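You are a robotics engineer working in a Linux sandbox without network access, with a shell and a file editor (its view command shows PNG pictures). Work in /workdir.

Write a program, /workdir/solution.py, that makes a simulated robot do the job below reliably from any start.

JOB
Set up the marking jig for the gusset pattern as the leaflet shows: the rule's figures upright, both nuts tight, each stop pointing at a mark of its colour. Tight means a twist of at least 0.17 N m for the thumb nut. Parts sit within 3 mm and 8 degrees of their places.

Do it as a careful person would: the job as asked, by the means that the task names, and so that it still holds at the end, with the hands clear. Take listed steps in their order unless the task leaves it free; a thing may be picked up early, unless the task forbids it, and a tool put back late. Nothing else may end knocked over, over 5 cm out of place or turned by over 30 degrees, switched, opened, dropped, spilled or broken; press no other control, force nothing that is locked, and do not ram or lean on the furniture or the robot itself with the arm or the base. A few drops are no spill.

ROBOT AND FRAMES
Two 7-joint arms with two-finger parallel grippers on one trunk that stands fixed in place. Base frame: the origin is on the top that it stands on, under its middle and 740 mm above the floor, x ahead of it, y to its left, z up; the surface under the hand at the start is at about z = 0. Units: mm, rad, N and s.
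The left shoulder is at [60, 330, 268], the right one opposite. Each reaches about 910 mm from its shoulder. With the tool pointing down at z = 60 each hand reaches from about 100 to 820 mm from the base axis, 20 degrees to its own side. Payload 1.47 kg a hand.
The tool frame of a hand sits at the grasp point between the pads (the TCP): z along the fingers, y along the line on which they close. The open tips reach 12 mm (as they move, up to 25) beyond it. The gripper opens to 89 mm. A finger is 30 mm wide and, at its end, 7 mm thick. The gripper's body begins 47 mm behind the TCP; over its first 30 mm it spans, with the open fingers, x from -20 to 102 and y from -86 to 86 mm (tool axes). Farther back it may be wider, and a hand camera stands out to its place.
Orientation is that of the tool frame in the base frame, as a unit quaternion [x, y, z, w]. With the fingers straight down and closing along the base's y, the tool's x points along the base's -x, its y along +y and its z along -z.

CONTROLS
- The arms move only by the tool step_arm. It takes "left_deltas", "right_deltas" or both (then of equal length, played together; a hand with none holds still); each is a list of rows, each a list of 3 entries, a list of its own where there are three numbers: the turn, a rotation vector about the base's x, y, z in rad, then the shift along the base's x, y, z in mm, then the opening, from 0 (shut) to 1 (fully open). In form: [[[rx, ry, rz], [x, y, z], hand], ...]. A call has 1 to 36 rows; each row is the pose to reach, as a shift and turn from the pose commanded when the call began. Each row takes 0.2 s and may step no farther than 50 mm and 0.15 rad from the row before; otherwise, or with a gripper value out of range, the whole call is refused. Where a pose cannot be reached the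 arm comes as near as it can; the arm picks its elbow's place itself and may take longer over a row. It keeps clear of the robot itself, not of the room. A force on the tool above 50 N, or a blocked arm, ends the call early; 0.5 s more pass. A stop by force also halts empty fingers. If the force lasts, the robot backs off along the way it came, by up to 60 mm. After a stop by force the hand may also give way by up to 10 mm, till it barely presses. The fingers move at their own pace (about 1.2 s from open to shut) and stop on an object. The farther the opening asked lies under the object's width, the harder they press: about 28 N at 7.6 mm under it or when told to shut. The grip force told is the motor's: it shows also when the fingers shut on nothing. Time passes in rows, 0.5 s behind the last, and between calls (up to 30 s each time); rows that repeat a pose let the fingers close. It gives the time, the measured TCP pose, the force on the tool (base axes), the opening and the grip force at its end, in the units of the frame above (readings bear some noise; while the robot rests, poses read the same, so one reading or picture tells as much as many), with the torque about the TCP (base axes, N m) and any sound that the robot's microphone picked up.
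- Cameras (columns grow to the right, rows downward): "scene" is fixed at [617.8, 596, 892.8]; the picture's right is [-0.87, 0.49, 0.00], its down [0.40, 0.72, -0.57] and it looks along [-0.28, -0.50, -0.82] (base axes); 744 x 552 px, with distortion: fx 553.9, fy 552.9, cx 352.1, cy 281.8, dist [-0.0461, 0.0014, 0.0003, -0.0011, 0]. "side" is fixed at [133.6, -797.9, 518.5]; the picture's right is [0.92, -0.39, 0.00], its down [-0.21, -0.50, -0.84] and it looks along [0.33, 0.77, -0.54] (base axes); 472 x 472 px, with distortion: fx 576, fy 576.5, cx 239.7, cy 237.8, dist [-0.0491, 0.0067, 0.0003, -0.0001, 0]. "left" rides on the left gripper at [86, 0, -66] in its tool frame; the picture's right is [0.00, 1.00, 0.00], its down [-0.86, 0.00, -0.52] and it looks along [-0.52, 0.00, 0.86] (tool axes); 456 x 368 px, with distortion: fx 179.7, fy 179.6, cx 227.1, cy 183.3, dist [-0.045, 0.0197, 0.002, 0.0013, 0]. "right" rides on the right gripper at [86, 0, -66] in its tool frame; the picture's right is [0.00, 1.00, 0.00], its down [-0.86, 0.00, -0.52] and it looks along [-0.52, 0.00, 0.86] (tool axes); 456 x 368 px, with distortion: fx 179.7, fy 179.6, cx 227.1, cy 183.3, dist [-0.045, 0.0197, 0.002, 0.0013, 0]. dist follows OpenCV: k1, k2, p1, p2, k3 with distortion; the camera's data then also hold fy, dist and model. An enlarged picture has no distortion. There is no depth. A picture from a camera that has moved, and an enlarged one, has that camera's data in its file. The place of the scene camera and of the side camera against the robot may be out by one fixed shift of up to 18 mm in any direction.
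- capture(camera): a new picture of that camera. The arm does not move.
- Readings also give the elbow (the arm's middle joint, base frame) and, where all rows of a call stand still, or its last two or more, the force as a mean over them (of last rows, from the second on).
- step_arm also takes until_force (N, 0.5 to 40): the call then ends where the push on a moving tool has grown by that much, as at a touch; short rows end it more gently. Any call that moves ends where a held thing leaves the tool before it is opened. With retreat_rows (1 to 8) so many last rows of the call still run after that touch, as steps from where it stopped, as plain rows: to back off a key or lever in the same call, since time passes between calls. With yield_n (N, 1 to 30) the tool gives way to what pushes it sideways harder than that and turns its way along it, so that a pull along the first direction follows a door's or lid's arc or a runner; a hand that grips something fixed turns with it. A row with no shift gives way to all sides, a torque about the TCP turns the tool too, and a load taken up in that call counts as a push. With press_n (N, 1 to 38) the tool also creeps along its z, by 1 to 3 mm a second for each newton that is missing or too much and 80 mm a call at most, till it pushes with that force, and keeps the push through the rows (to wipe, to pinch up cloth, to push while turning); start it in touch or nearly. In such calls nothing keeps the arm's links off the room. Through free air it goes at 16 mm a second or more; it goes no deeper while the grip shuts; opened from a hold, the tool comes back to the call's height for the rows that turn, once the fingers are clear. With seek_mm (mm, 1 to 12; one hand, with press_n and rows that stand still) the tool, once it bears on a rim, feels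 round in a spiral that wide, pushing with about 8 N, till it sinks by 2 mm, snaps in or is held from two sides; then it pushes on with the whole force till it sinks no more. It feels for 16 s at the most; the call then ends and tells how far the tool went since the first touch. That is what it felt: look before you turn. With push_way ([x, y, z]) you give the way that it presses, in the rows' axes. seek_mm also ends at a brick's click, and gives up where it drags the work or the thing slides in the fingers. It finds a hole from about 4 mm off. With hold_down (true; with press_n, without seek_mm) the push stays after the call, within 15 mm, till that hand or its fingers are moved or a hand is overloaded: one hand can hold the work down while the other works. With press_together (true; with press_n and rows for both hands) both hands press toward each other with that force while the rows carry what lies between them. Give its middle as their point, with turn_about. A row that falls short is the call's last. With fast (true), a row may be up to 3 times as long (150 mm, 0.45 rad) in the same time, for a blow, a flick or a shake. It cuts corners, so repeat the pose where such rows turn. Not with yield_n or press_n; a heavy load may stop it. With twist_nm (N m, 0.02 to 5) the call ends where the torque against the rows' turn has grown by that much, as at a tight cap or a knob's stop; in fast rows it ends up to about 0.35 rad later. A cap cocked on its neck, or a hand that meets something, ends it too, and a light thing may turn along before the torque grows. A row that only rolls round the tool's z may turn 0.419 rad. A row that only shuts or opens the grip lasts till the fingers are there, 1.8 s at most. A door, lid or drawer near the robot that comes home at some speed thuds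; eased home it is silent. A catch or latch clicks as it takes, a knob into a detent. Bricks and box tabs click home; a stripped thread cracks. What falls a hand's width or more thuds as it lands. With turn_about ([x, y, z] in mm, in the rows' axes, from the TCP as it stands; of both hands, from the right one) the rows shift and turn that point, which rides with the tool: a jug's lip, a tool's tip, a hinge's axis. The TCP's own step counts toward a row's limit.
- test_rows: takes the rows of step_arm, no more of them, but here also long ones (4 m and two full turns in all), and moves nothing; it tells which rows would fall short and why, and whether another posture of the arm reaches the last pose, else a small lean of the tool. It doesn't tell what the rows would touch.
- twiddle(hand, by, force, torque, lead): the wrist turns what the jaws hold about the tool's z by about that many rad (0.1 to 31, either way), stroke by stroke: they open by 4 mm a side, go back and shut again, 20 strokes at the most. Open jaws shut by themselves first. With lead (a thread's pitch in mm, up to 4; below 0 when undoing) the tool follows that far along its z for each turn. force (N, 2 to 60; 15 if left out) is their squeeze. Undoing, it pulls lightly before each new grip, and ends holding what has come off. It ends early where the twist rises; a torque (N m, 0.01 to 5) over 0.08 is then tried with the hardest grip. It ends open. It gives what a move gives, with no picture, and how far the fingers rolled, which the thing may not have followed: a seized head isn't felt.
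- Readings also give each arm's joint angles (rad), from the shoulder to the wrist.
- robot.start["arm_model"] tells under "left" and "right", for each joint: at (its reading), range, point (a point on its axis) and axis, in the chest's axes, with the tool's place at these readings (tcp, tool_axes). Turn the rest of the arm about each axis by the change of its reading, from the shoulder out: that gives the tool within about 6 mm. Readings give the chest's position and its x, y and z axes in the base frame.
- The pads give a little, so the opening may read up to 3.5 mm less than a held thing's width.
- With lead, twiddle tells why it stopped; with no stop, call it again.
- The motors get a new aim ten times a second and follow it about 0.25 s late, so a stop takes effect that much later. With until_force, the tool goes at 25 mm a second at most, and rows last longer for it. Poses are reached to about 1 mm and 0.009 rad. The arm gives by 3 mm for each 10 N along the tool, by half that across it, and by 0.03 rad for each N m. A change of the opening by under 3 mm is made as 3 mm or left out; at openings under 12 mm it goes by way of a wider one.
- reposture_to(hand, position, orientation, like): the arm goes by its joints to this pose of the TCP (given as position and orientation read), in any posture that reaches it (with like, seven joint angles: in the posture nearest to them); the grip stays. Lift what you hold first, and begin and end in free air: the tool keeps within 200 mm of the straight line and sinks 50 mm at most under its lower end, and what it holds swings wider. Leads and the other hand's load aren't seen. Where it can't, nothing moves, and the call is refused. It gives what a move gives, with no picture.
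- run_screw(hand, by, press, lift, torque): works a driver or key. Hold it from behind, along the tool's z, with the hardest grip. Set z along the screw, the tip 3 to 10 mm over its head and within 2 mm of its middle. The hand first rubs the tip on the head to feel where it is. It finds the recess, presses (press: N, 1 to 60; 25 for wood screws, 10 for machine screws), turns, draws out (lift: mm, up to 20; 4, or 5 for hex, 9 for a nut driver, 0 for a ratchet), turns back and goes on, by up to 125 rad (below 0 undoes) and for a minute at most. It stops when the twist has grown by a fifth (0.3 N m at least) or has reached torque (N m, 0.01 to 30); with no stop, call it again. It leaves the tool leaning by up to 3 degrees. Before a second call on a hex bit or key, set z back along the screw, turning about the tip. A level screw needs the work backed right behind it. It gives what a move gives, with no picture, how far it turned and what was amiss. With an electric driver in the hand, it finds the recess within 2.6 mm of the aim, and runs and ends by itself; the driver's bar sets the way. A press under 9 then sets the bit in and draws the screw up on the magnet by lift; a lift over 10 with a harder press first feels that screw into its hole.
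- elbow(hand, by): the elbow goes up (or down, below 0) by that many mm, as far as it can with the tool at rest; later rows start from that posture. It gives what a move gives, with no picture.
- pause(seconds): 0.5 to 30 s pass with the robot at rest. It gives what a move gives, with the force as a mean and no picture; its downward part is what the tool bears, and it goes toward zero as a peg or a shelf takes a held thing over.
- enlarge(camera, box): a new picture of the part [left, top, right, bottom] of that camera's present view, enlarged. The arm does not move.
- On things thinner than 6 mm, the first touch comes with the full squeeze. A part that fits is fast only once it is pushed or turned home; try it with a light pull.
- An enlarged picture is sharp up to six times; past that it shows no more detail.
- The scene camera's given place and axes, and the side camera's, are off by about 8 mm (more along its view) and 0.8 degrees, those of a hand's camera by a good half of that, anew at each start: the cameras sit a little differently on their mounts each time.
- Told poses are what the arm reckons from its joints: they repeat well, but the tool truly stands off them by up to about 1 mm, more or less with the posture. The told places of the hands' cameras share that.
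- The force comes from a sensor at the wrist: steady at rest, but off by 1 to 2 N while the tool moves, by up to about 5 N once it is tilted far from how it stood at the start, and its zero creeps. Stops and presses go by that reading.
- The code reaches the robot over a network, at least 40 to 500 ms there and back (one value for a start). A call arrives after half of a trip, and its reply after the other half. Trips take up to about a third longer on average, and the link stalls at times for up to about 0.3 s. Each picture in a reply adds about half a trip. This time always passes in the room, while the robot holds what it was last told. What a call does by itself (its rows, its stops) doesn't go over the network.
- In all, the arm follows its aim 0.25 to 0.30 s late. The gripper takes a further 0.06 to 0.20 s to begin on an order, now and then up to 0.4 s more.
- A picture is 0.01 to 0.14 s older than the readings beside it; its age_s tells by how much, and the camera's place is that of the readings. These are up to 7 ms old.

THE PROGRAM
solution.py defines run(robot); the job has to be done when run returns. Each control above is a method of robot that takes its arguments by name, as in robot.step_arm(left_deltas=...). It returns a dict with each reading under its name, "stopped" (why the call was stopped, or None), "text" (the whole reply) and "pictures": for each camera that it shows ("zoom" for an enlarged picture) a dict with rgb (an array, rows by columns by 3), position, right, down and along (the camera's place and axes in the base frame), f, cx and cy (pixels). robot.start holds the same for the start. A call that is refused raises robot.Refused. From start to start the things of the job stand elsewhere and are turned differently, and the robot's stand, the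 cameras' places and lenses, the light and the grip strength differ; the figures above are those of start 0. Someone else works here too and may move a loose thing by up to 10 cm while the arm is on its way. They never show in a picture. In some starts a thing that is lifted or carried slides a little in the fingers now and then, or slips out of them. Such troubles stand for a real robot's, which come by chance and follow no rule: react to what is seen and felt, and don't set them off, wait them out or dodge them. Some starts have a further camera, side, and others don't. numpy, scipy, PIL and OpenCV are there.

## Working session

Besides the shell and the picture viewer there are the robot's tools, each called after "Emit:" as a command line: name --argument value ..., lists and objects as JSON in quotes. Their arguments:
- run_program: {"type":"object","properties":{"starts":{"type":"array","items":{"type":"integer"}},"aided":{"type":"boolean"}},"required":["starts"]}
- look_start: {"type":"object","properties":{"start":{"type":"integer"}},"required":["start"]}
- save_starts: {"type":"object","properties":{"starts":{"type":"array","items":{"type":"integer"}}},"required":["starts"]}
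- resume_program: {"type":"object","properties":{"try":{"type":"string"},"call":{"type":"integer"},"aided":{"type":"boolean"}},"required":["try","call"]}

Start 0 reads:
time_s: 0.0
left_position: [365.5, 140.5, 321.7]
left_orientation: [0.0, 1.0, 0.0, 0.001]
left_contact_force: [0.0, 0.0, 0.0]
left_moment: [0.0, 0.0, 0.0]
left_width: 88.8
left_gripper_force: 0.0
left_joint angles: [1.07, -0.452, -0.41, 2.166, -0.178, 1.395, -2.414]
left_elbow: [38.0, 413.9, 552.8]
right_position: [401.4, -230.2, 317.0]
right_orientation: [0.0, 1.0, -0.001, 0.0]
right_contact_force: [0.0, 0.0, 0.0]
right_moment: [0.0, 0.0, 0.0]
right_width: 88.8
right_gripper_force: 0.0
right_joint angles: [1.339, -0.656, -0.773, 2.168, -0.443, 1.489, -2.423]
right_elbow: [60.9, -484.0, 522.9]
chest position: [0.1, 0.1, 268.1]
chest axes: [[1.0, 0.0004, 0.0], [-0.0004, 1.0, 0.0], [0.0, 0.0, 1.0]]
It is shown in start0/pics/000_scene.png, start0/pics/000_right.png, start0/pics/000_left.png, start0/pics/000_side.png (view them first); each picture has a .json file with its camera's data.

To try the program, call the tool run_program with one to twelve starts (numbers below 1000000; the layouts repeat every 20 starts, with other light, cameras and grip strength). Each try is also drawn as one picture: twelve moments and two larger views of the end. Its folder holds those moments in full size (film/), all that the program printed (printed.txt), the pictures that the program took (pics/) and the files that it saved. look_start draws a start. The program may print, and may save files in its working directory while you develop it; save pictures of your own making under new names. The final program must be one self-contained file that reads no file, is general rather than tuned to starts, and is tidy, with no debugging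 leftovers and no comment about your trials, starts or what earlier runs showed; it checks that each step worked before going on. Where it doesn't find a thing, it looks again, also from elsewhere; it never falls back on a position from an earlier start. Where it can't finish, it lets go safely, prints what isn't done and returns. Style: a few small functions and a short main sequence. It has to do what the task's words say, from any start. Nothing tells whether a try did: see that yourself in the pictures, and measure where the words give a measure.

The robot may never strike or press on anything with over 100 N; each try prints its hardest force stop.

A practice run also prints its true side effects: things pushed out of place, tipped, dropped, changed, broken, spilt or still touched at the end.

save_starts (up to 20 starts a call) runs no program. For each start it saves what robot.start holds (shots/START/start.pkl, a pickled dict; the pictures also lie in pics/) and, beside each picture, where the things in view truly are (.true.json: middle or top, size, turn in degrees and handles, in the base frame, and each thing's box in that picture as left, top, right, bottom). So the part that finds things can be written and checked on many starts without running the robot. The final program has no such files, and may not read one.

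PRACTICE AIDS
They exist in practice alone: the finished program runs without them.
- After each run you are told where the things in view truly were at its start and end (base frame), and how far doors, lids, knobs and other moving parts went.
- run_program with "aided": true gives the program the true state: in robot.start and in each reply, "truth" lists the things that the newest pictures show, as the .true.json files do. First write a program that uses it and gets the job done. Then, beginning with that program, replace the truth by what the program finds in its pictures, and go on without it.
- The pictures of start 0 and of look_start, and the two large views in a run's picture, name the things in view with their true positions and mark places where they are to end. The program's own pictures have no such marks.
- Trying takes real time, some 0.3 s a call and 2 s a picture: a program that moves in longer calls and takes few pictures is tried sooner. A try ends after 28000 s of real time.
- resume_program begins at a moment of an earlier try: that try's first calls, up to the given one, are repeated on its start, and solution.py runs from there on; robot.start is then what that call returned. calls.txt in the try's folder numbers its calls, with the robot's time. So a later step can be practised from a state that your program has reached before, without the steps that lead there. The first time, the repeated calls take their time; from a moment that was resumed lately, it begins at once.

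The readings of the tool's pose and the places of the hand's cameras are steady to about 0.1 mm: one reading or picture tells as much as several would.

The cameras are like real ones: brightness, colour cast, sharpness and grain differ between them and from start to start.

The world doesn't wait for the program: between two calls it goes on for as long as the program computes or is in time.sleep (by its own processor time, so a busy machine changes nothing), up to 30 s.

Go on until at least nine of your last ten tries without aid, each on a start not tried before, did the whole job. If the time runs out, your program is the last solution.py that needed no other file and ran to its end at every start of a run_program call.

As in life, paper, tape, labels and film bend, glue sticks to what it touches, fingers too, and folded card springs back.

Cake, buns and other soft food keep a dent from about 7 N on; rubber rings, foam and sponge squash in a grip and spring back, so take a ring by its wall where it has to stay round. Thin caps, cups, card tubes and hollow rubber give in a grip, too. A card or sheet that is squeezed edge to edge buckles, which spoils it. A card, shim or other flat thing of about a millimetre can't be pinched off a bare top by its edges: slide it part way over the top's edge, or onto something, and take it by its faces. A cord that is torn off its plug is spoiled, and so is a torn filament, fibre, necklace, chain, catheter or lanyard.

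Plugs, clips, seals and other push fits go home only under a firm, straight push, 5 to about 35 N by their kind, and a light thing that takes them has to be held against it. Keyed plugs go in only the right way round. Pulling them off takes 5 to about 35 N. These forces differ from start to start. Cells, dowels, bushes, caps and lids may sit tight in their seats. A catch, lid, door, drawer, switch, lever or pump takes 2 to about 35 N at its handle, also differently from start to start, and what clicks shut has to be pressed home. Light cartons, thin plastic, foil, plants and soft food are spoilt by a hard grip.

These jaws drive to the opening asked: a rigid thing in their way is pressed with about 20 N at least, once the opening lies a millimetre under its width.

```bash
cd /workdir; ls -laR . | head -50; cat start0/pics/*.json | head -200; nproc; free -g; python3 -V
```

```text
.:
total 16
drwxr-xr-x  4 agent agent 4096 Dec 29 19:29 .
drwxr-xr-x 22 root  root  4096 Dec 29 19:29 ..
drwxr-xr-x  2 agent agent 4096 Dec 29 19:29 pics
drwxr-xr-x  3 agent agent 4096 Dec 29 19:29 start0

./pics:
total 8
drwxr-xr-x 2 agent agent 4096 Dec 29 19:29 .
drwxr-xr-x 4 agent agent 4096 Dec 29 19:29 ..

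./start0:
total 12
drwxr-xr-x 3 agent agent 4096 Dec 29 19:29 .
drwxr-xr-x 4 agent agent 4096 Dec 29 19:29 ..
drwxr-xr-x 2 agent agent 4096 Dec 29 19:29 pics

./start0/pics:
total 1396
drwxr-xr-x 2 agent agent   4096 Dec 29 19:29 .
drwxr-xr-x 3 agent agent   4096 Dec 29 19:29 ..
-rw-r--r-- 1 agent agent    267 Jan  1  1970 000_left.json
-rw-r--r-- 1 agent agent 226963 Jan  1  1970 000_left.png
-rw-r--r-- 1 agent agent    269 Jan  1  1970 000_right.json
-rw-r--r-- 1 agent agent 216745 Jan  1  1970 000_right.png
-rw-r--r-- 1 agent agent    271 Jan  1  1970 000_scene.json
-rw-r--r-- 1 agent agent 642080 Jan  1  1970 000_scene.png
-rw-r--r-- 1 agent agent    274 Jan  1  1970 000_side.json
-rw-r--r-- 1 agent agent 314341 Jan  1  1970 000_side.png
{"position": [278.8, 141.5, 387.4], "right": [-0.001, 1.0, 0.0014], "down": [0.8562, 0.0001, 0.5166], "along": [0.5166, 0.0017, -0.8562], "f": 179.7, "cx": 227.1, "cy": 183.3, "fy": 179.6, "dist": [-0.045, 0.0197, 0.002, 0.0013, 0], "model": "radial", "age_s": 0.032}{"position": [314.7, -230.2, 384.1], "right": [-0.0011, 1.0, 0.0002], "down": [0.8569, 0.0007, 0.5155], "along": [0.5155, 0.0008, -0.8569], "f": 179.7, "cx": 227.1, "cy": 183.3, "fy": 179.6, "dist": [-0.045, 0.0197, 0.002, 0.0013, 0], "model": "radial", "age_s": 0.039}{"position": [617.8, 596.0, 892.8], "right": [-0.873, 0.4878, 0.0], "down": [0.4006, 0.717, -0.5705], "along": [-0.2783, -0.498, -0.8213], "f": 553.9, "cx": 352.1, "cy": 281.8, "fy": 552.9, "dist": [-0.0461, 0.0014, 0.0003, -0.0011, 0], "model": "radial", "age_s": 0.118}{"position": [133.6, -797.9, 518.5], "right": [0.9202, -0.3915, 0.0], "down": [-0.212, -0.4982, -0.8408], "along": [0.3292, 0.7736, -0.5414], "f": 576.0, "cx": 239.7, "cy": 237.8, "fy": 576.5, "dist": [-0.0491, 0.0067, 0.0003, -0.0001, 0], "model":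 "radial", "age_s": 0.111}2
               total        used        free      shared  buff/cache   available
Mem:               3           0           3           0           0           3
Swap:              0           0           0
Python 3.13.15
```

View /workdir/start0/pics/000_scene.png

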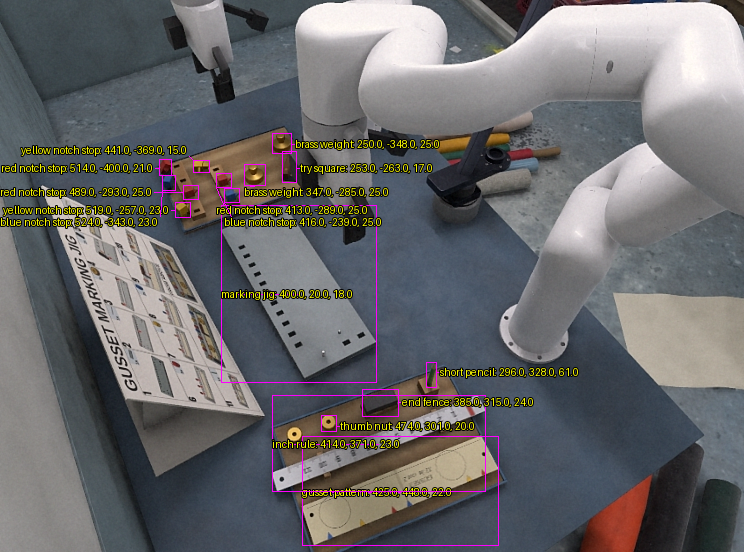

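View /workdir/start0/pics/000_right.png

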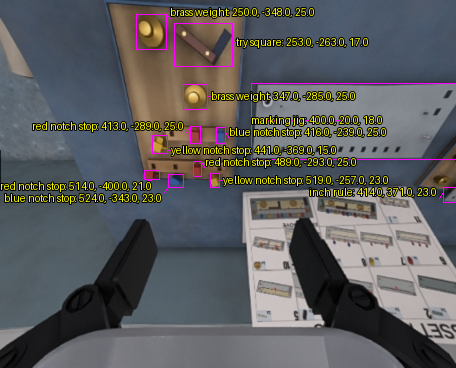

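View /workdir/start0/pics/000_left.png

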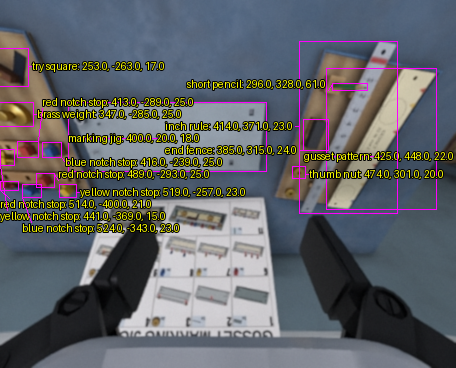

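View /workdir/start0/pics/000_side.png

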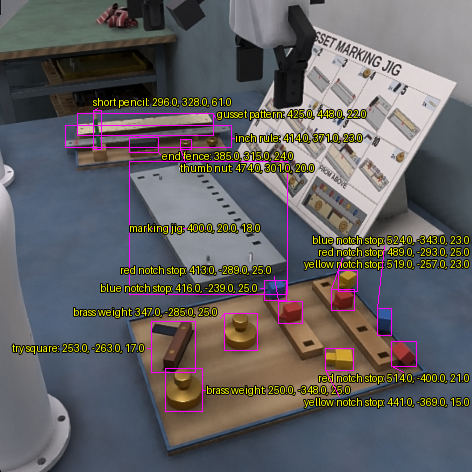

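Emit:
save_starts --starts '[0,1,2,3,4,5,6,7,8,9,10,11,12,13,14,15,16,17,18,19]'

```text
shots/0: start.pkl, pics/000_scene.true.json, pics/000_right.true.json, pics/000_left.true.json, pics/000_side.true.json
shots/1: start.pkl, pics/000_scene.true.json, pics/000_right.true.json, pics/000_left.true.json, pics/000_side.true.json
shots/2: start.pkl, pics/000_scene.true.json, pics/000_right.true.json, pics/000_left.true.json, pics/000_side.true.json
shots/3: start.pkl, pics/000_scene.true.json, pics/000_right.true.json, pics/000_left.true.json, pics/000_side.true.json
shots/4: start.pkl, pics/000_scene.true.json, pics/000_right.true.json, pics/000_left.true.json, pics/000_side.true.json
shots/5: start.pkl, pics/000_scene.true.json, pics/000_right.true.json, pics/000_left.true.json, pics/000_side.true.json
shots/6: start.pkl, pics/000_scene.true.json, pics/000_right.true.json, pics/000_left.true.json, pics/000_side.true.json
shots/7: start.pkl, pics/000_scene.true.json, pics/000_right.true.json, pics/000_left.true.json, pics/000_side.true.json
shots/8: start.pkl, pics/000_scene.true.json, pics/000_right.true.json, pics/000_left.true.json, pics/000_side.true.json
shots/9: start.pkl, pics/000_scene.true.json, pics/000_right.true.json, pics/000_left.true.json, pics/000_side.true.json
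shots/10: start.pkl, pics/000_scene.true.json, pics/000_right.true.json, pics/000_left.true.json, pics/000_side.true.json
shots/11: start.pkl, pics/000_scene.true.json, pics/000_right.true.json, pics/000_left.true.json, pics/000_side.true.json
shots/12: start.pkl, pics/000_scene.true.json, pics/000_right.true.json, pics/000_left.true.json, pics/000_side.true.json
shots/13: start.pkl, pics/000_scene.true.json, pics/000_right.true.json, pics/000_left.true.json, pics/000_side.true.json
shots/14: start.pkl, pics/000_scene.true.json, pics/000_right.true.json, pics/000_left.true.json, pics/000_side.true.json
shots/15: start.pkl, pics/000_scene.true.json, pics/000_right.true.json, pics/000_left.true.json, pics/000_side.true.json
shots/16: start.pkl, pics/000_scene.true.json, pics/000_right.true.json, pics/000_left.true.json, pics/000_side.true.json
shots/17: start.pkl, pics/000_scene.true.json, pics/000_right.true.json, pics/000_left.true.json, pics/000_side.true.json
shots/18: start.pkl, pics/000_scene.true.json, pics/000_right.true.json, pics/000_left.true.json, pics/000_side.true.json
shots/19: start.pkl, pics/000_scene.true.json, pics/000_right.true.json, pics/000_left.true.json, pics/000_side.true.json
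```

```bash
cd /workdir; cat > solution.py <<'EOF'
import numpy as np
def run(robot):
    s = robot.start
    print({k:(type(v).__name__) for k,v in s.items()})
    print(s.get('text'))
    print(s.get('arm_model'))
    print(s.get('truth'))
    r = robot.enlarge(camera='scene', box=[40,170,290,480])
    print(r['text'])
    print({k:(v if k!='rgb' else v.shape) for k,v in r['pictures']['zoom'].items()})
    robot.enlarge(camera='side', box=[280,30,472,250])
    robot.enlarge(camera='left', box=[120,190,290,340])
    robot.enlarge(camera='right', box=[235,185,410,330])
    robot.enlarge(camera='scene', box=[260,350,520,552])
    robot.enlarge(camera='scene', box=[150,110,320,240])
    robot.enlarge(camera='scene', box=[200,190,400,390])
EOF
```

```text
(no output)
```

Emit:
run_program --starts '[0]' --aided true

```text
start 0: the program ran to its end; ended at 3 s after 7 calls; force stops 0; side effects: none; picture: runs/002_start0/film.png
truly, at the start (base frame, mm): marking jig middle [400.0, 20.0, 18.0], turned -90.0 degrees; gusset pattern middle [425.0, 448.0, 22.0], turned -9.0 degrees; inch rule middle [414.0, 371.0, 23.0], turned -9.0 degrees; end fence middle [385.0, 315.0, 24.0], turned -99.0 degrees; short pencil middle [296.0, 328.0, 61.0], turned -99.0 degrees; try square middle [253.0, -263.0, 17.0], turned -127.0 degrees; brass weight middle [250.0, -348.0, 25.0], turned -103.0 degrees; brass weight middle [347.0, -285.0, 25.0], turned -66.0 degrees; red notch stop middle [413.0, -289.0, 25.0], turned -93.0 degrees; yellow notch stop middle [519.0, -257.0, 23.0], turned -72.0 degrees; red notch stop middle [514.0, -400.0, 21.0], turned 177.0 degrees; blue notch stop middle [416.0, -239.0, 25.0], turned -93.0 degrees; red notch stop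 middle [489.0, -293.0, 25.0], turned -93.0 degrees; yellow notch stop middle [441.0, -369.0, 15.0], turned 145.0 degrees; blue notch stop middle [524.0, -343.0, 23.0], turned 143.0 degrees; thumb nut middle [474.0, 301.0, 20.0], turned -99.0 degrees
truly, at the end (base frame, mm): marking jig middle [400.0, 20.0, 18.0], turned -90.0 degrees; gusset pattern middle [425.0, 448.0, 22.0], turned -9.0 degrees; inch rule middle [414.0, 371.0, 23.0], turned -9.0 degrees; end fence middle [385.0, 315.0, 24.0], turned -99.0 degrees; short pencil middle [296.0, 328.0, 61.0], turned -99.0 degrees; try square middle [253.0, -263.0, 17.0], turned -127.0 degrees; brass weight middle [250.0, -348.0, 25.0], turned -103.0 degrees; brass weight middle [347.0, -285.0, 25.0], turned -66.0 degrees; red notch stop middle [413.0, -289.0, 25.0], turned -93.0 degrees; yellow notch stop middle [519.0, -257.0, 23.0], turned -72.0 degrees; red notch stop middle [514.0, -400.0, 21.0], turned 177.0 degrees; blue notch stop middle [416.0, -239.0, 25.0], turned -93.0 degrees; red notch stop middle [489.0, -293.0, 25.0], turned -93.0 degrees; yellow notch stop middle [441.0, -369.0, 15.0], turned 145.0 degrees; blue notch stop middle [524.0, -343.0, 23.0], turned 143.0 degrees; thumb nut middle [474.0, 301.0, 20.0], turned -99.0 degrees
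400.0, 20.0, 18.0], 'size': [380.0, 144.0, 35.0], 'yaw': -90.0, 'tilt': 0, 'foot_top_z': [0.0, 35.0]}, {'name': 'gusset pattern', 'centre': [425.0, 448.0, 22.0], 'size': [305.0, 58.0, 2.0], 'yaw': -9.0, 'tilt': 0, 'foot_top_z': [21.0, 23.0]}, {'name': 'inch rule', 'centre': [414.0, 371.0, 23.0], 'size': [360.0, 30.0, 3.0], 'yaw': -9.0, 'tilt': 0, 'foot_top_z': [21.0, 24.0]}, {'name': 'end fence', 'centre': [385.0, 315.0, 24.0], 'size': [22.0, 56.0, 30.0], 'yaw': -99.0, 'tilt': 0, 'foot_top_z': [9.0, 39.0]}, {'name': 'short pencil', 'centre': [296.0, 328.0, 61.0], 'size': [8.0, 8.0, 108.0], 'yaw': -99.0, 'tilt': 0, 'foot_top_z': [7.0, 115.0]}, {'name': 'try square', 'centre': [253.0, -263.0, 17.0], 'size': [76.0, 54.0, 19.0], 'yaw': -127.0, 'tilt': 0, 'foot_top_z': [7.0, 26.0]}, {'name': 'brass weight', 'centre': [250.0, -348.0, 25.0], 'size': [42.0, 42.0, 36.0], 'yaw': -103.0, 'tilt': 0, 'foot_top_z': [7.0, 43.0]}, {'name': 'brass weight', 'centre': [347.0, -285.0, 25.0], 'size': [42.0, 42.0, 36.0], 'yaw': -66.0, 'tilt': 0, 'foot_top_z': [7.0, 43.0]}, {'name': 'red notch stop', 'centre': [413.0, -289.0, 25.0], 'size': [16.0, 29.0, 32.0], 'yaw': -93.0, 'tilt': 0, 'foot_top_z': [9.0, 41.0]}, {'name': 'yellow notch stop', 'centre': [519.0, -257.0, 23.0], 'size': [16.0, 29.0, 32.0], 'yaw': -72.0, 'tilt': 0, 'foot_top_z': [7.0, 39.0]}, {'name': 'red notch stop', 'centre': [514.0, -400.0, 21.0], 'size': [16.0, 29.0, 32.0], 'yaw': 177.0, 'tilt': 42, 'foot_top_z': [3.0, 38.0]}, {'name': 'blue notch stop', 'centre': [416.0, -239.0, 25.0], 'size': [16.0, 29.0, 32.0], 'yaw': -93.0, 'tilt': 0, 'foot_top_z': [9.0, 41.0]}, {'name': 'red notch stop', 'centre': [489.0, -293.0, 25.0], 'size': [16.0, 29.0, 32.0], 'yaw': -93.0, 'tilt': 0, 'foot_top_z': [9.0, 41.0]}, {'name': 'yellow notch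 stop', 'centre': [441.0, -369.0, 15.0], 'size': [16.0, 29.0, 32.0], 'yaw': 145.0, 'tilt': 90, 'foot_top_z': [7.0, 23.0]}, {'name': 'blue notch stop', 'centre': [524.0, -343.0, 23.0], 'size': [16.0, 29.0, 32.0], 'yaw': 143.0, 'tilt': 0, 'foot_top_z': [7.0, 39.0]}, {'name': 'thumb nut', 'centre': [474.0, 301.0, 20.0], 'size': [24.0, 24.0, 14.0], 'yaw': -99.0, 'tilt': 0, 'foot_top_z': [13.0, 27.0]}]
1.74 times; it has an f, cx and cy of its own
{'position': array([617.8, 596. , 892.8]), 'right': array([-0.873 ,  0.4878,  0.    ]), 'down': array([ 0.4006,  0.717 , -0.5705]), 'along': array([-0.2783, -0.498 , -0.8213]), 'f': 965.9, 'cx': 703.4, 'cy': 198.5, 'age_s': 0.081, 'rgb': (552, 744, 3)}
```

```bash
cd /workdir; ls -R runs | head -60; cat runs/002_start0/printed.txt | cut -c1-3000; cat runs/002_start0/calls.txt; cat shots/0/pics/000_scene.true.json
```

```text
runs:
002_start0

runs/002_start0:
calls.txt
film
film.png
pics
printed.txt
solution.py

runs/002_start0/film:
00_0s.png
01_0s.png
02_0s.png
03_0s.png
04_0s.png
05_0s.png
06_3s.png
07_3s.png
08_3s.png
09_3s.png
10_3s.png
11_3s.png

runs/002_start0/pics:
000_left.json
000_left.png
000_right.json
000_right.png
000_scene.json
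000_scene.png
000_side.json
000_side.png
001_zoom.json
001_zoom.png
002_zoom.json
002_zoom.png
003_zoom.json
003_zoom.png
004_zoom.json
004_zoom.png
005_zoom.json
005_zoom.png
006_zoom.json
006_zoom.png
007_zoom.json
007_zoom.png
{'stopped': 'NoneType', 'text': 'str', 'time_s': 'float', 'left_position': 'list', 'left_orientation': 'list', 'left_contact_force': 'list', 'left_moment': 'list', 'left_width': 'float', 'left_gripper_force': 'float', 'left_joint angles': 'list', 'left_elbow': 'list', 'right_position': 'list', 'right_orientation': 'list', 'right_contact_force': 'list', 'right_moment': 'list', 'right_width': 'float', 'right_gripper_force': 'float', 'right_joint angles': 'list', 'right_elbow': 'list', 'chest position': 'list', 'chest axes': 'list', 'truth': 'list', 'pictures': 'dict', 'arm_model': 'dict'}
time_s: 0.0
left_position: [365.5, 140.5, 321.7]
left_orientation: [0.0, 1.0, 0.0, 0.001]
left_contact_force: [0.0, 0.0, 0.0]
left_moment: [0.0, 0.0, 0.0]
left_width: 88.8
left_gripper_force: 0.0
left_joint angles: [1.07, -0.452, -0.41, 2.166, -0.178, 1.395, -2.414]
left_elbow: [38.0, 413.9, 552.8]
right_position: [401.4, -230.2, 317.0]
right_orientation: [0.0, 1.0, -0.001, 0.0]
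right_contact_force: [0.0, 0.0, 0.0]
right_moment: [0.0, 0.0, 0.0]
right_width: 88.8
right_gripper_force: 0.0
right_joint angles: [1.339, -0.656, -0.773, 2.168, -0.443, 1.489, -2.423]
right_elbow: [60.9, -484.0, 522.9]
chest position: [0.1, 0.1, 268.1]
chest axes: [[1.0, 0.0004, 0.0], [-0.0004, 1.0, 0.0], [0.0, 0.0, 1.0]]
{'left': {'at': [1.07058, -0.45152, -0.4105, 2.1663, -0.17802, 1.39522, -2.41309], 'range': [[-3.05433, 3.05433], [-2.02458, 2.05949], [-3.05433, 3.05433], [-0.05236, 3.15905], [-3.05433, 3.05433], [-1.65806, 3.10669], [-3.05433, 3.05433]], 'point': [[60.0, 330.0, 0.0], [60.0, 330.0, 0.0], [-1.3, 442.2, 263.7], [37.8, 414.2, 284.7], [308.5, 191.1, 300.4], [308.5, 191.1, 300.4], [365.4, 140.4, 203.5]], 'axis': [[0.0, 0.0, -1.0], [0.8774, 0.4797, 0.0], [0.2093, -0.3828, -0.8998], [0.6323, 0.7549, -0.1741], [-0.7349, 0.6556, 0.1735], [0.6657, 0.7462, 0.0003], [-0.001, 0.0006, 1.0]], 'slides': [False, False, False, False, False, False, False], 'tcp': [365.5, 140.3, 53.7], 'tool_axes': [[-1.0, 0.0, -0.001], [0.0, 1.0, -0.0006], [0.001, -0.0006, -1.0]]}, 'right': {'at': [1.33779, -0.65694, -0.77405, 2.1677, -0.44349, 1.48842, -2.42304], 'range': [[-3.05433, 3.05433], [-2.02458, 2.05949], [-3.05433, 3.05433], [-0.05236, 3.15905], [-3.05433, 3.05433], [-1.65806, 3.10669], [-3.05433, 3.05433]], 'point': [[60.0, -330.0, 0.0], [60.0, -330.0, 0.0], [18.7, -504.1, 232.1], [61.3, -483.6, 255.0], [344.4, -280.0, 296.0], [344.4, -280.0, 296.0], [401.5, -230.1, 198.9]], 'axis': [[0.0, 0.0, 1.0], [-0.973, 0.2309, 0.0], [-0.141, -0.5942, 0.7919], [-0.568, 0.7037, 0.4269], [0.7499, 0.6562, -0.0839], [-0.6586, 0.7525, -0.0009], [-0.0006, -0.0017, -1.0]], 'slides': [False, False, False, False, False, False, False], 'tcp': [401.4, -230.4, 49.1], 'tool_axes': [[-1.0, -0.0003,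 0.0006], [-0.0003, 1.0, -0.0017], [-0.0006, -0.0017, -1.0]]}}
[{'name': 'marking jig', 'centre': [400.0, 20.0, 18.0], 'size': [380.0, 144.0, 35.0], 'yaw': -90.0, 'tilt': 0, 'foot_top_z': [0.0, 35.0]}, {'name': 'gusset pattern', 'centre': [425.0, 448.0, 22.0], 'size': [305.0, 58.0, 2.0], 'yaw': -9.0, 'tilt': 0, 'foot_top_z': [21.0, 23.0]}, {'name': 'inch rule', 'centre': [414.0, 371.0, 23.0], 'size': [360.0, 30.0, 3.0], 'yaw': -9.0, 'tilt': 0, 'foot_top_z': [21.0, 24.0]}, {'name': 'end fence', 'centre': [385.0, 315.0, 24.0], 'size': [22.0, 56.0, 30.0], 'yaw': -99.0, 'tilt': 0, 'foot_top_z': [9.0, 39.0]}, {'name': 'short pencil', 'centre': [296.0, 328.0, 61.0], 'size': [8.0, 8.0, 108.0], 'yaw': -99.0, 'tilt': 0, 'foot_top_z': [7.0, 115.0]}, {'name': 'try square', 'centre': [253.0, -263.0, 17.0], 'size': [76.0, 54.0, 19.0], 'yaw': -127.0, 'tilt': 0, 'foot_top_z': [7.0, 26.0]}, {'name': 'brass weight', 'centre': [250.0, -348.0, 25.0], 'size': [42.0, 42.0, 36.0], 'yaw': -103.0, 'tilt': 0, 'foot_top_z': [7.0, 43.0]}, {'name': 'brass weight', 'centre': [347.0, -285.0, 25.0], 'size': [42.0, 42.0, 36.0], 'yaw': -66.0, 'tilt': 0, 'foot_top_z': [7.0, 43.0]}, {'name': 'red notch stop', 'centre': [413.0, -289.0, 25.0], 'size': [16.0, 29.0, 32.0], 'yaw': -93.0, 'tilt': 0, 'foot_top_z': [9.0, 41.0]}, {'name': 'yellow notch stop', 'centre': [519.0, -257.0, 23.0], 'size': [16.0, 29.0, 32.0], 'yaw': -72.0, 'tilt': 0, 'foot_top_z': [7.0, 39.0]}, {'name': 'red notch stop', 'centre': [514.0, -400.0, 21.0], 'size': [16.0, 29.0, 32.0], 'yaw': 177.0, 'tilt': 42, 'foot_top_z': [3.0, 38.0]}, {'name': 'blue notch stop', 'centre': [416.0, -239.0, 25.0], 'size': [16.0, 29.0, 32.0], 'yaw': -93.0, 'tilt': 0, 'foot_top_z': [9.0, 41.0]}, {'name': 'red notch stop', 'centre': [489.0, -293.0, 25.0], 'size':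 [16.0, 29.0, 32.0], 'yaw': -93.0, 'tilt': 0, 'foot_top_z': [9.0, 41.0]}, {'name': 'yellow notch stop', 'centre': [441.0, -369.0, 15.0], 'size': [16.0, 29.0, 32.0], 'yaw': 145.0, 'tilt': 90, 'foot_top_z': [7.0, 23.0]}, {'name': 'blue notch stop', 'centre': [524.0, -343.0, 23.0], 'size': [16.0, 29.0, 32.0], 'yaw': 143.0, 'tilt': 0, 'foot_top_z': [7.0, 39.0]}, {'name': 'thumb nut', 'centre': [474.0, 301.0, 20.0], 'size': [24.0, 24.0, 14.0], 'yaw': -99.0, 'tilt': 0, 'foot_top_z': [13.0, 27.0]}]
1.74 times; it has an f, cx and cy of its own
{'position': array([617.8, 596. , 892.8]), 'right': array([-0.873 ,  0.4878,  0.    ]), 'down': array([ 0.4006,  0.717 , -0.5705]), 'along': array([-0.2783, -0.498 , -0.8213]), 'f': 965.9, 'cx': 703.4, 'cy': 198.5, 'age_s': 0.081, 'rgb': (552, 744, 3)}
1 0.2 s enlarge
2 0.7 s enlarge
3 1.2 s enlarge
4 1.7 s enlarge
5 2.1 s enlarge
6 2.6 s enlarge
7 3.0 s enlarge
{"time_s": 0.0, "things": [{"name": "marking jig", "centre": [400.0, 20.0, 18.0], "size": [380.0, 144.0, 35.0], "yaw": -90.0, "tilt": 0, "foot_top_z": [0.0, 35.0], "box": [221, 205, 376, 382]}, {"name": "gusset pattern", "centre": [425.0, 448.0, 22.0], "size": [305.0, 58.0, 2.0], "yaw": -9.0, "tilt": 0, "foot_top_z": [21.0, 23.0], "box": [302, 436, 498, 545]}, {"name": "inch rule", "centre": [414.0, 371.0, 23.0], "size": [360.0, 30.0, 3.0], "yaw": -9.0, "tilt": 0, "foot_top_z": [21.0, 24.0], "box": [272, 395, 485, 491]}, {"name": "end fence", "centre": [385.0, 315.0, 24.0], "size": [22.0, 56.0, 30.0], "yaw": -99.0, "tilt": 0, "foot_top_z": [9.0, 39.0], "box": [362, 389, 398, 416]}, {"name": "short pencil", "centre": [296.0, 328.0, 61.0], "size": [8.0, 8.0, 108.0], "yaw": -99.0, "tilt": 0, "foot_top_z": [7.0, 115.0], "box": [426, 362, 436, 387]}, {"name": "try square", "centre": [253.0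, -263.0, 17.0], "size": [76.0, 54.0, 19.0], "yaw": -127.0, "tilt": 0, "foot_top_z": [7.0, 26.0], "box": [282, 151, 296, 182]}, {"name": "brass weight", "centre": [250.0, -348.0, 25.0], "size": [42.0, 42.0, 36.0], "yaw": -103.0, "tilt": 0, "foot_top_z": [7.0, 43.0], "box": [272, 133, 291, 153]}, {"name": "brass weight", "centre": [347.0, -285.0, 25.0], "size": [42.0, 42.0, 36.0], "yaw": -66.0, "tilt": 0, "foot_top_z": [7.0, 43.0], "box": [244, 164, 265, 185]}, {"name": "red notch stop", "centre": [413.0, -289.0, 25.0], "size": [16.0, 29.0, 32.0], "yaw": -93.0, "tilt": 0, "foot_top_z": [9.0, 41.0], "box": [216, 173, 231, 187]}, {"name": "yellow notch stop", "centre": [519.0, -257.0, 23.0], "size": [16.0, 29.0, 32.0], "yaw": -72.0, "tilt": 0, "foot_top_z": [7.0, 39.0], "box": [175, 202, 190, 217]}, {"name": "red notch stop", "centre": [514.0, -400.0, 21.0], "size": [16.0, 29.0, 32.0], "yaw": 177.0, "tilt": 42, "foot_top_z": [3.0, 38.0], "box": [159, 159, 171, 175]}, {"name": "blue notch stop", "centre": [416.0, -239.0, 25.0], "size": [16.0, 29.0, 32.0], "yaw": -93.0, "tilt": 0, "foot_top_z": [9.0, 41.0], "box": [224, 188, 239, 202]}, {"name": "red notch stop", "centre": [489.0, -293.0, 25.0], "size": [16.0, 29.0, 32.0], "yaw": -93.0, "tilt": 0, "foot_top_z": [9.0, 41.0], "box": [183, 185, 198, 199]}, {"name": "yellow notch stop", "centre": [441.0, -369.0, 15.0], "size": [16.0, 29.0, 32.0], "yaw": 145.0, "tilt": 90, "foot_top_z": [7.0, 23.0], "box": [193, 160, 209, 172]}, {"name": "blue notch stop", "centre": [524.0, -343.0, 23.0], "size": [16.0, 29.0, 32.0], "yaw": 143.0, "tilt": 0, "foot_top_z": [7.0, 39.0], "box": [162, 175, 175, 190]}, {"name": "thumb nut", "centre": [474.0, 301.0, 20.0], "size": [24.0, 24.0, 14.0], "yaw": -99.0, "tilt": 0, "foot_top_z": [13.0, 27.0], "box":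 [321, 415, 336, 431]}]}
```

View /workdir/runs/002_start0/film.png

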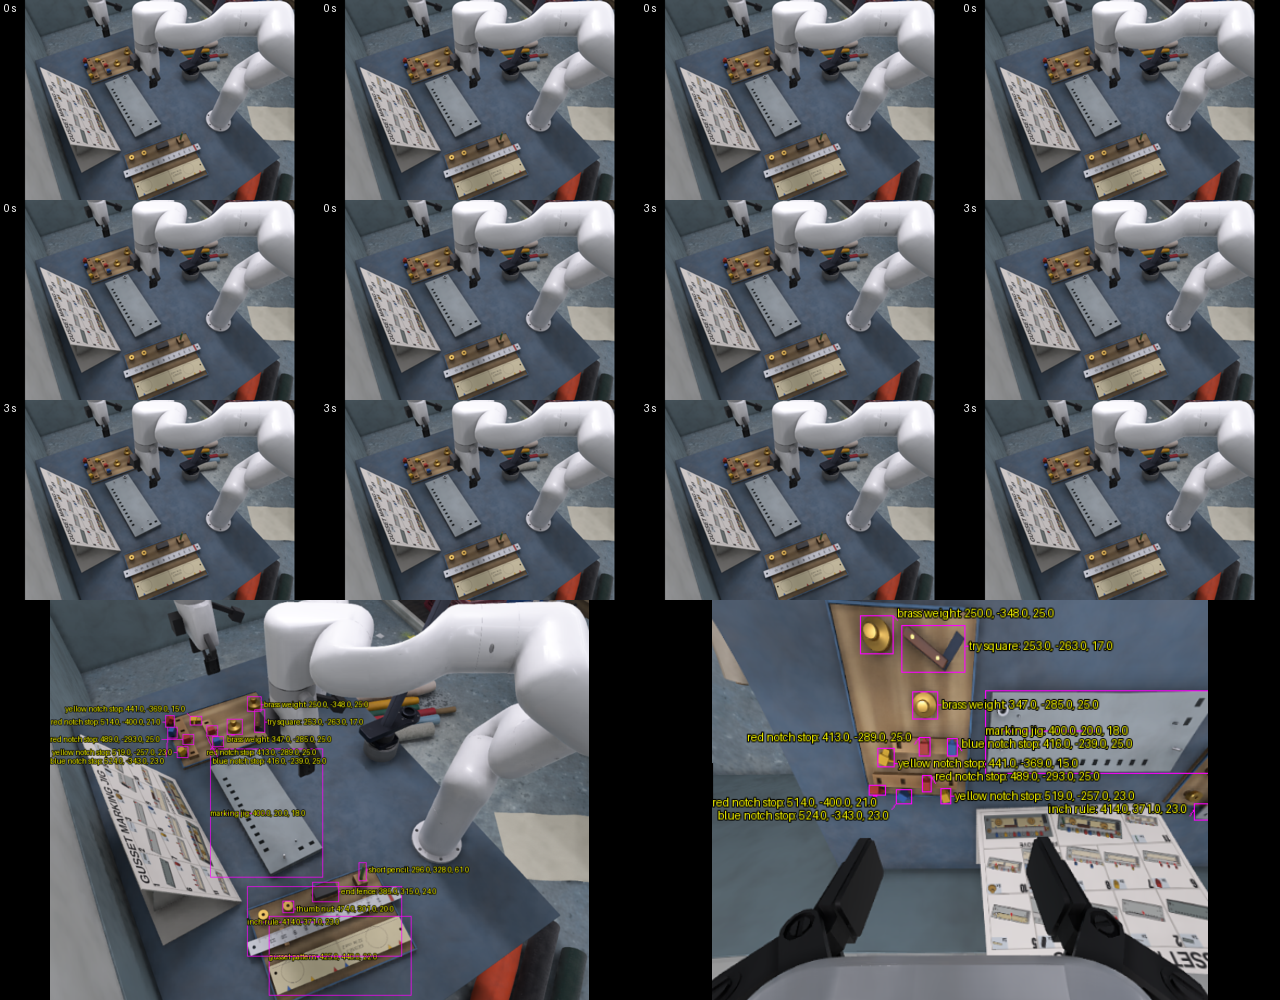

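View /workdir/runs/002_start0/pics/002_zoom.png

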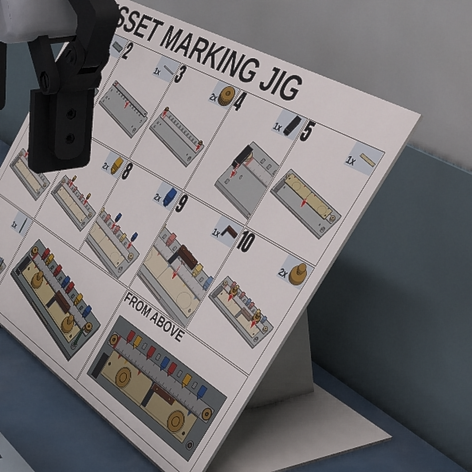

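View /workdir/runs/002_start0/pics/003_zoom.png

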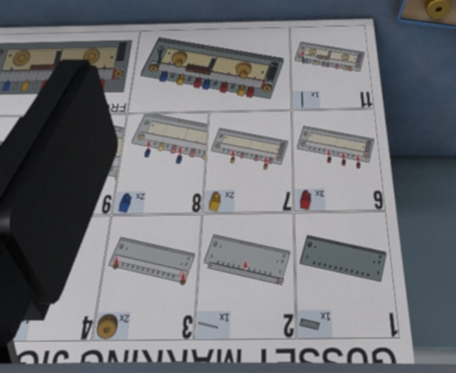

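View /workdir/runs/002_start0/pics/005_zoom.png

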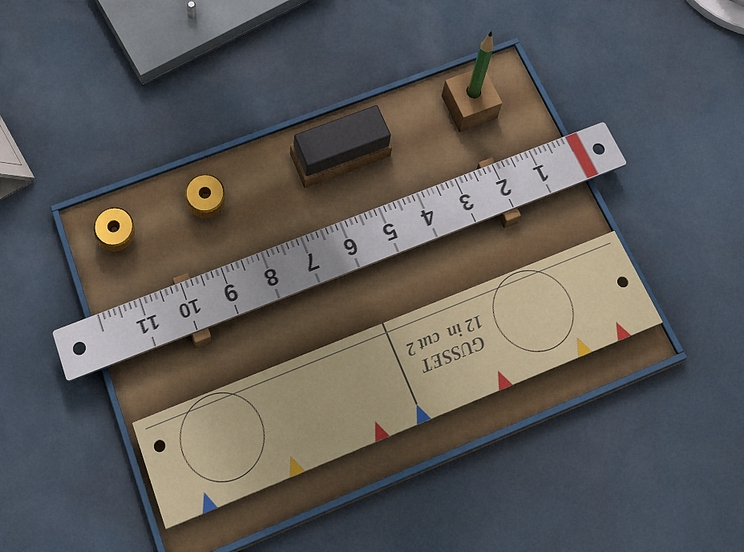

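View /workdir/runs/002_start0/pics/006_zoom.png

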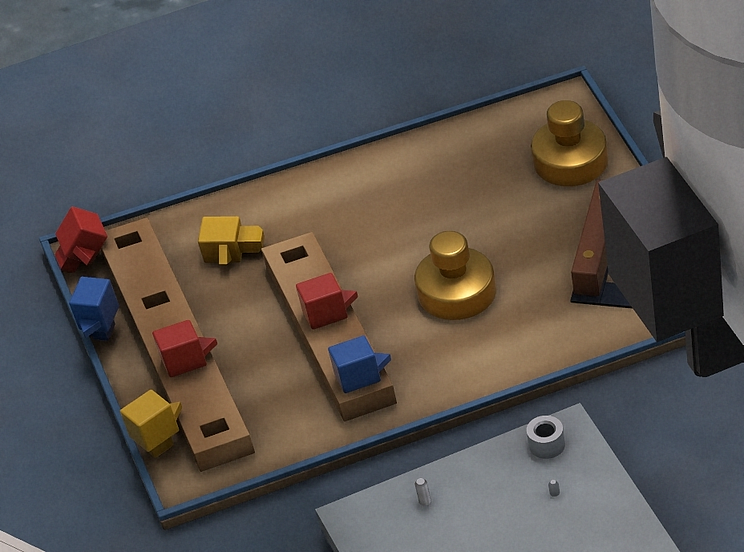

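View /workdir/runs/002_start0/pics/007_zoom.png

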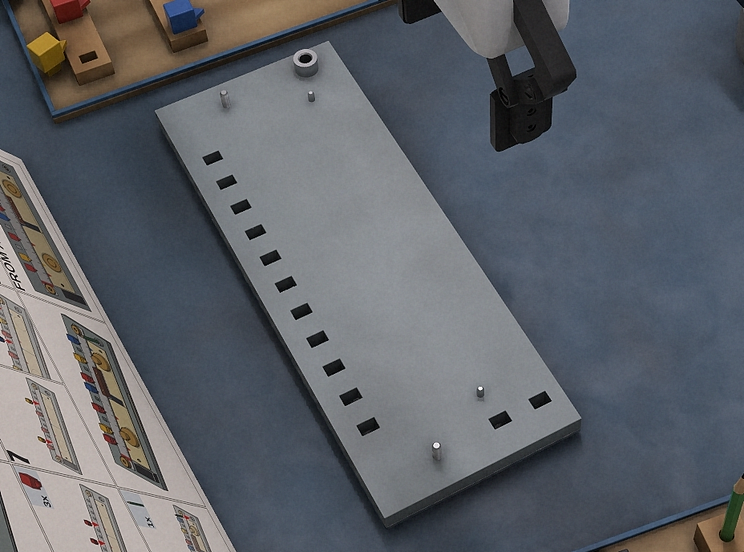

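```bash
cd /workdir; cat > /tmp/a.py <<'EOF'
import pickle, json, glob, numpy as np
from PIL import Image, ImageDraw
ims=[]
for i in range(20):
    s=pickle.load(open(f'shots/{i}/start.pkl','rb'))
    print(i, list(s['pictures']), s['left_position'], s['right_position'], {k:(np.round(v['position']).tolist(), v['rgb'].shape[:2], v['f']) for k,v in s['pictures'].items()})
    im=Image.fromarray(s['pictures']['scene']['rgb']).resize((496,368)); ImageDraw.Draw(im).text((5,5),str(i),fill=(255,255,0)); ims.append(im)
for j in range(2):
    M=Image.new('RGB',(496*4,368*3))
    for k,im in enumerate(ims[j*12:(j+1)*12]): M.paste(im,(496*(k%4),368*(k//4)))
    M.save(f'/tmp/m{j}.png')
EOF
python3 /tmp/a.py
```

```text
0 ['scene', 'right', 'left', 'side'] [365.5, 140.5, 321.7] [401.4, -230.2, 317.0] {'scene': ([618.0, 596.0, 893.0], (552, 744), 553.9), 'right': ([315.0, -230.0, 384.0], (368, 456), 179.7), 'left': ([279.0, 142.0, 387.0], (368, 456), 179.7), 'side': ([134.0, -798.0, 518.0], (472, 472), 576.0)}
1 ['scene', 'right', 'left', 'side'] [380.5, 91.7, 310.3] [401.7, -229.3, 323.1] {'scene': ([75.0, 751.0, 678.0], (552, 744), 525.1), 'right': ([315.0, -229.0, 390.0], (368, 456), 179.7), 'left': ([293.0, 92.0, 376.0], (368, 456), 179.7), 'side': ([667.0, 738.0, 678.0], (472, 472), 466.8)}
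2 ['scene', 'right', 'left', 'side'] [384.0, 259.1, 319.4] [442.2, -134.5, 268.2] {'scene': ([80.0, 864.0, 703.0], (552, 744), 560.9), 'right': ([356.0, -134.0, 335.0], (368, 456), 179.7), 'left': ([298.0, 260.0, 385.0], (368, 456), 179.7), 'side': ([659.0, 792.0, 724.0], (472, 472), 420.6)}
3 ['scene', 'right', 'left', 'side'] [411.2, 442.4, 312.6] [389.5, 41.0, 286.7] {'scene': ([-62.0, 881.0, 694.0], (552, 744), 633.3), 'right': ([303.0, 41.0, 354.0], (368, 456), 179.7), 'left': ([323.0, 442.0, 378.0], (368, 456), 179.7), 'side': ([614.0, 1272.0, 830.0], (472, 472), 597.4)}
4 ['scene', 'right', 'left', 'side'] [381.4, 91.3, 341.7] [558.0, -347.0, 248.7] {'scene': ([636.0, 832.0, 1125.0], (552, 744), 740.4), 'right': ([471.0, -347.0, 316.0], (368, 456), 179.7), 'left': ([294.0, 91.0, 408.0], (368, 456), 179.7), 'side': ([102.0, 919.0, 338.0], (472, 472), 547.7)}
5 ['scene', 'right', 'left', 'side'] [365.4, 139.0, 326.7] [416.0, -202.1, 307.1] {'scene': ([29.0, 777.0, 616.0], (552, 744), 670.1), 'right': ([330.0, -202.0, 374.0], (368, 456), 179.7), 'left': ([278.0, 138.0, 393.0], (368, 456), 179.7), 'side': ([650.0, 768.0, 618.0], (472, 472), 492.3)}
6 ['scene', 'right', 'left', 'side'] [370.9, 125.8, 306.0] [400.2, -231.5, 269.0] {'scene': ([647.0, 1040.0, 935.0], (552, 744), 740.4), 'right': ([314.0, -231.0, 336.0], (368, 456), 179.7), 'left': ([285.0, 125.0, 372.0], (368, 456), 179.7), 'side': ([-62.0, 3.0, 1100.0], (472, 472), 447.7)}
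7 ['scene', 'right', 'left', 'side'] [389.2, -38.8, 279.3] [385.4, -522.0, 334.6] {'scene': ([-26.0, -822.0, 767.0], (552, 744), 647.4), 'right': ([300.0, -522.0, 402.0], (368, 456), 179.7), 'left': ([303.0, -40.0, 345.0], (368, 456), 179.7), 'side': ([665.0, 433.0, 809.0], (472, 472), 439.7)}
8 ['scene', 'right', 'left', 'side'] [413.6, 207.2, 311.4] [441.0, -217.7, 248.2] {'scene': ([289.0, 824.0, 721.0], (552, 744), 567.7), 'right': ([355.0, -218.0, 315.0], (368, 456), 179.7), 'left': ([328.0, 207.0, 377.0], (368, 456), 179.7), 'side': ([-94.0, 76.0, 1048.0], (472, 472), 433.6)}
9 ['scene', 'right', 'left', 'side'] [438.3, 149.1, 276.3] [433.1, -163.2, 289.0] {'scene': ([-40.0, 804.0, 652.0], (552, 744), 574.5), 'right': ([346.0, -163.0, 356.0], (368, 456), 179.7), 'left': ([353.0, 149.0, 342.0], (368, 456), 179.7), 'side': ([309.0, -1084.0, 825.0], (472, 472), 597.4)}
10 ['scene', 'right', 'left', 'side'] [328.2, 326.7, 353.3] [497.2, -25.5, 313.0] {'scene': ([299.0, 1274.0, 910.0], (552, 744), 740.4), 'right': ([410.0, -25.0, 380.0], (368, 456), 179.7), 'left': ([243.0, 327.0, 419.0], (368, 456), 179.7), 'side': ([6.0, -80.0, 1043.0], (472, 472), 401.0)}
11 ['scene', 'right', 'left', 'side'] [349.9, 176.1, 343.3] [427.9, -175.1, 253.6] {'scene': ([100.0, 971.0, 443.0], (552, 744), 620.6), 'right': ([342.0, -176.0, 321.0], (368, 456), 179.7), 'left': ([262.0, 176.0, 409.0], (368, 456), 179.7), 'side': ([-629.0, -919.0, 1175.0], (472, 472), 597.4)}
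12 ['scene', 'right', 'left', 'side'] [483.4, 113.3, 257.5] [471.3, -307.7, 272.7] {'scene': ([162.0, -762.0, 613.0], (552, 744), 661.9), 'right': ([385.0, -308.0, 340.0], (368, 456), 179.7), 'left': ([396.0, 113.0, 323.0], (368, 456), 179.7), 'side': ([171.0, 766.0, 614.0], (472, 472), 454.0)}
13 ['scene', 'right', 'left', 'side'] [105.7, 727.9, 320.7] [462.9, -2.3, 314.1] {'scene': ([406.0, 1003.0, 769.0], (552, 744), 679.9), 'right': ([376.0, -2.0, 381.0], (368, 456), 179.7), 'left': ([20.0, 728.0, 386.0], (368, 456), 179.7), 'side': ([5.0, 213.0, 1142.0], (472, 472), 509.9)}
14 ['scene', 'right', 'left', 'side'] [371.6, 276.1, 302.0] [450.6, -107.3, 254.7] {'scene': ([578.0, 887.0, 713.0], (552, 744), 606.8), 'right': ([364.0, -107.0, 322.0], (368, 456), 179.7), 'left': ([286.0, 276.0, 368.0], (368, 456), 179.7), 'side': ([97.0, 72.0, 1098.0], (472, 472), 425.9)}
15 ['scene', 'right', 'left', 'side'] [453.3, 271.6, 263.2] [438.4, -148.9, 283.6] {'scene': ([296.0, 866.0, 706.0], (552, 744), 601.2), 'right': ([352.0, -149.0, 351.0], (368, 456), 179.7), 'left': ([367.0, 270.0, 329.0], (368, 456), 179.7), 'side': ([-193.0, -348.0, 895.0], (472, 472), 531.6)}
16 ['scene', 'right', 'left', 'side'] [386.0, 255.4, 320.7] [388.0, -56.2, 330.5] {'scene': ([552.0, 1104.0, 1045.0], (552, 744), 740.4), 'right': ([301.0, -57.0, 398.0], (368, 456), 179.7), 'left': ([298.0, 255.0, 386.0], (368, 456), 179.7), 'side': ([59.0, 1041.0, 396.0], (472, 472), 560.8)}
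17 ['scene', 'right', 'left', 'side'] [400.0, 233.1, 335.5] [389.0, -46.0, 301.0] {'scene': ([391.0, -972.0, 819.0], (552, 744), 740.4), 'right': ([303.0, -46.0, 368.0], (368, 456), 179.7), 'left': ([314.0, 233.0, 402.0], (368, 456), 179.7), 'side': ([71.0, 947.0, 544.0], (472, 472), 470.8)}
18 ['scene', 'right', 'left', 'side'] [393.0, 243.7, 289.7] [459.0, -60.5, 254.9] {'scene': ([250.0, 1271.0, 845.0], (552, 744), 740.4), 'right': ([372.0, -61.0, 322.0], (368, 456), 179.7), 'left': ([307.0, 245.0, 356.0], (368, 456), 179.7), 'side': ([40.0, -664.0, 447.0], (472, 472), 580.8)}
19 ['scene', 'right', 'left', 'side'] [398.6, 235.3, 329.2] [383.5, -78.9, 350.7] {'scene': ([287.0, 942.0, 718.0], (552, 744), 592.7), 'right': ([297.0, -79.0, 418.0], (368, 456), 179.7), 'left': ([312.0, 236.0, 395.0], (368, 456), 179.7), 'side': ([-81.0, 43.0, 1086.0], (472, 472), 470.3)}
```

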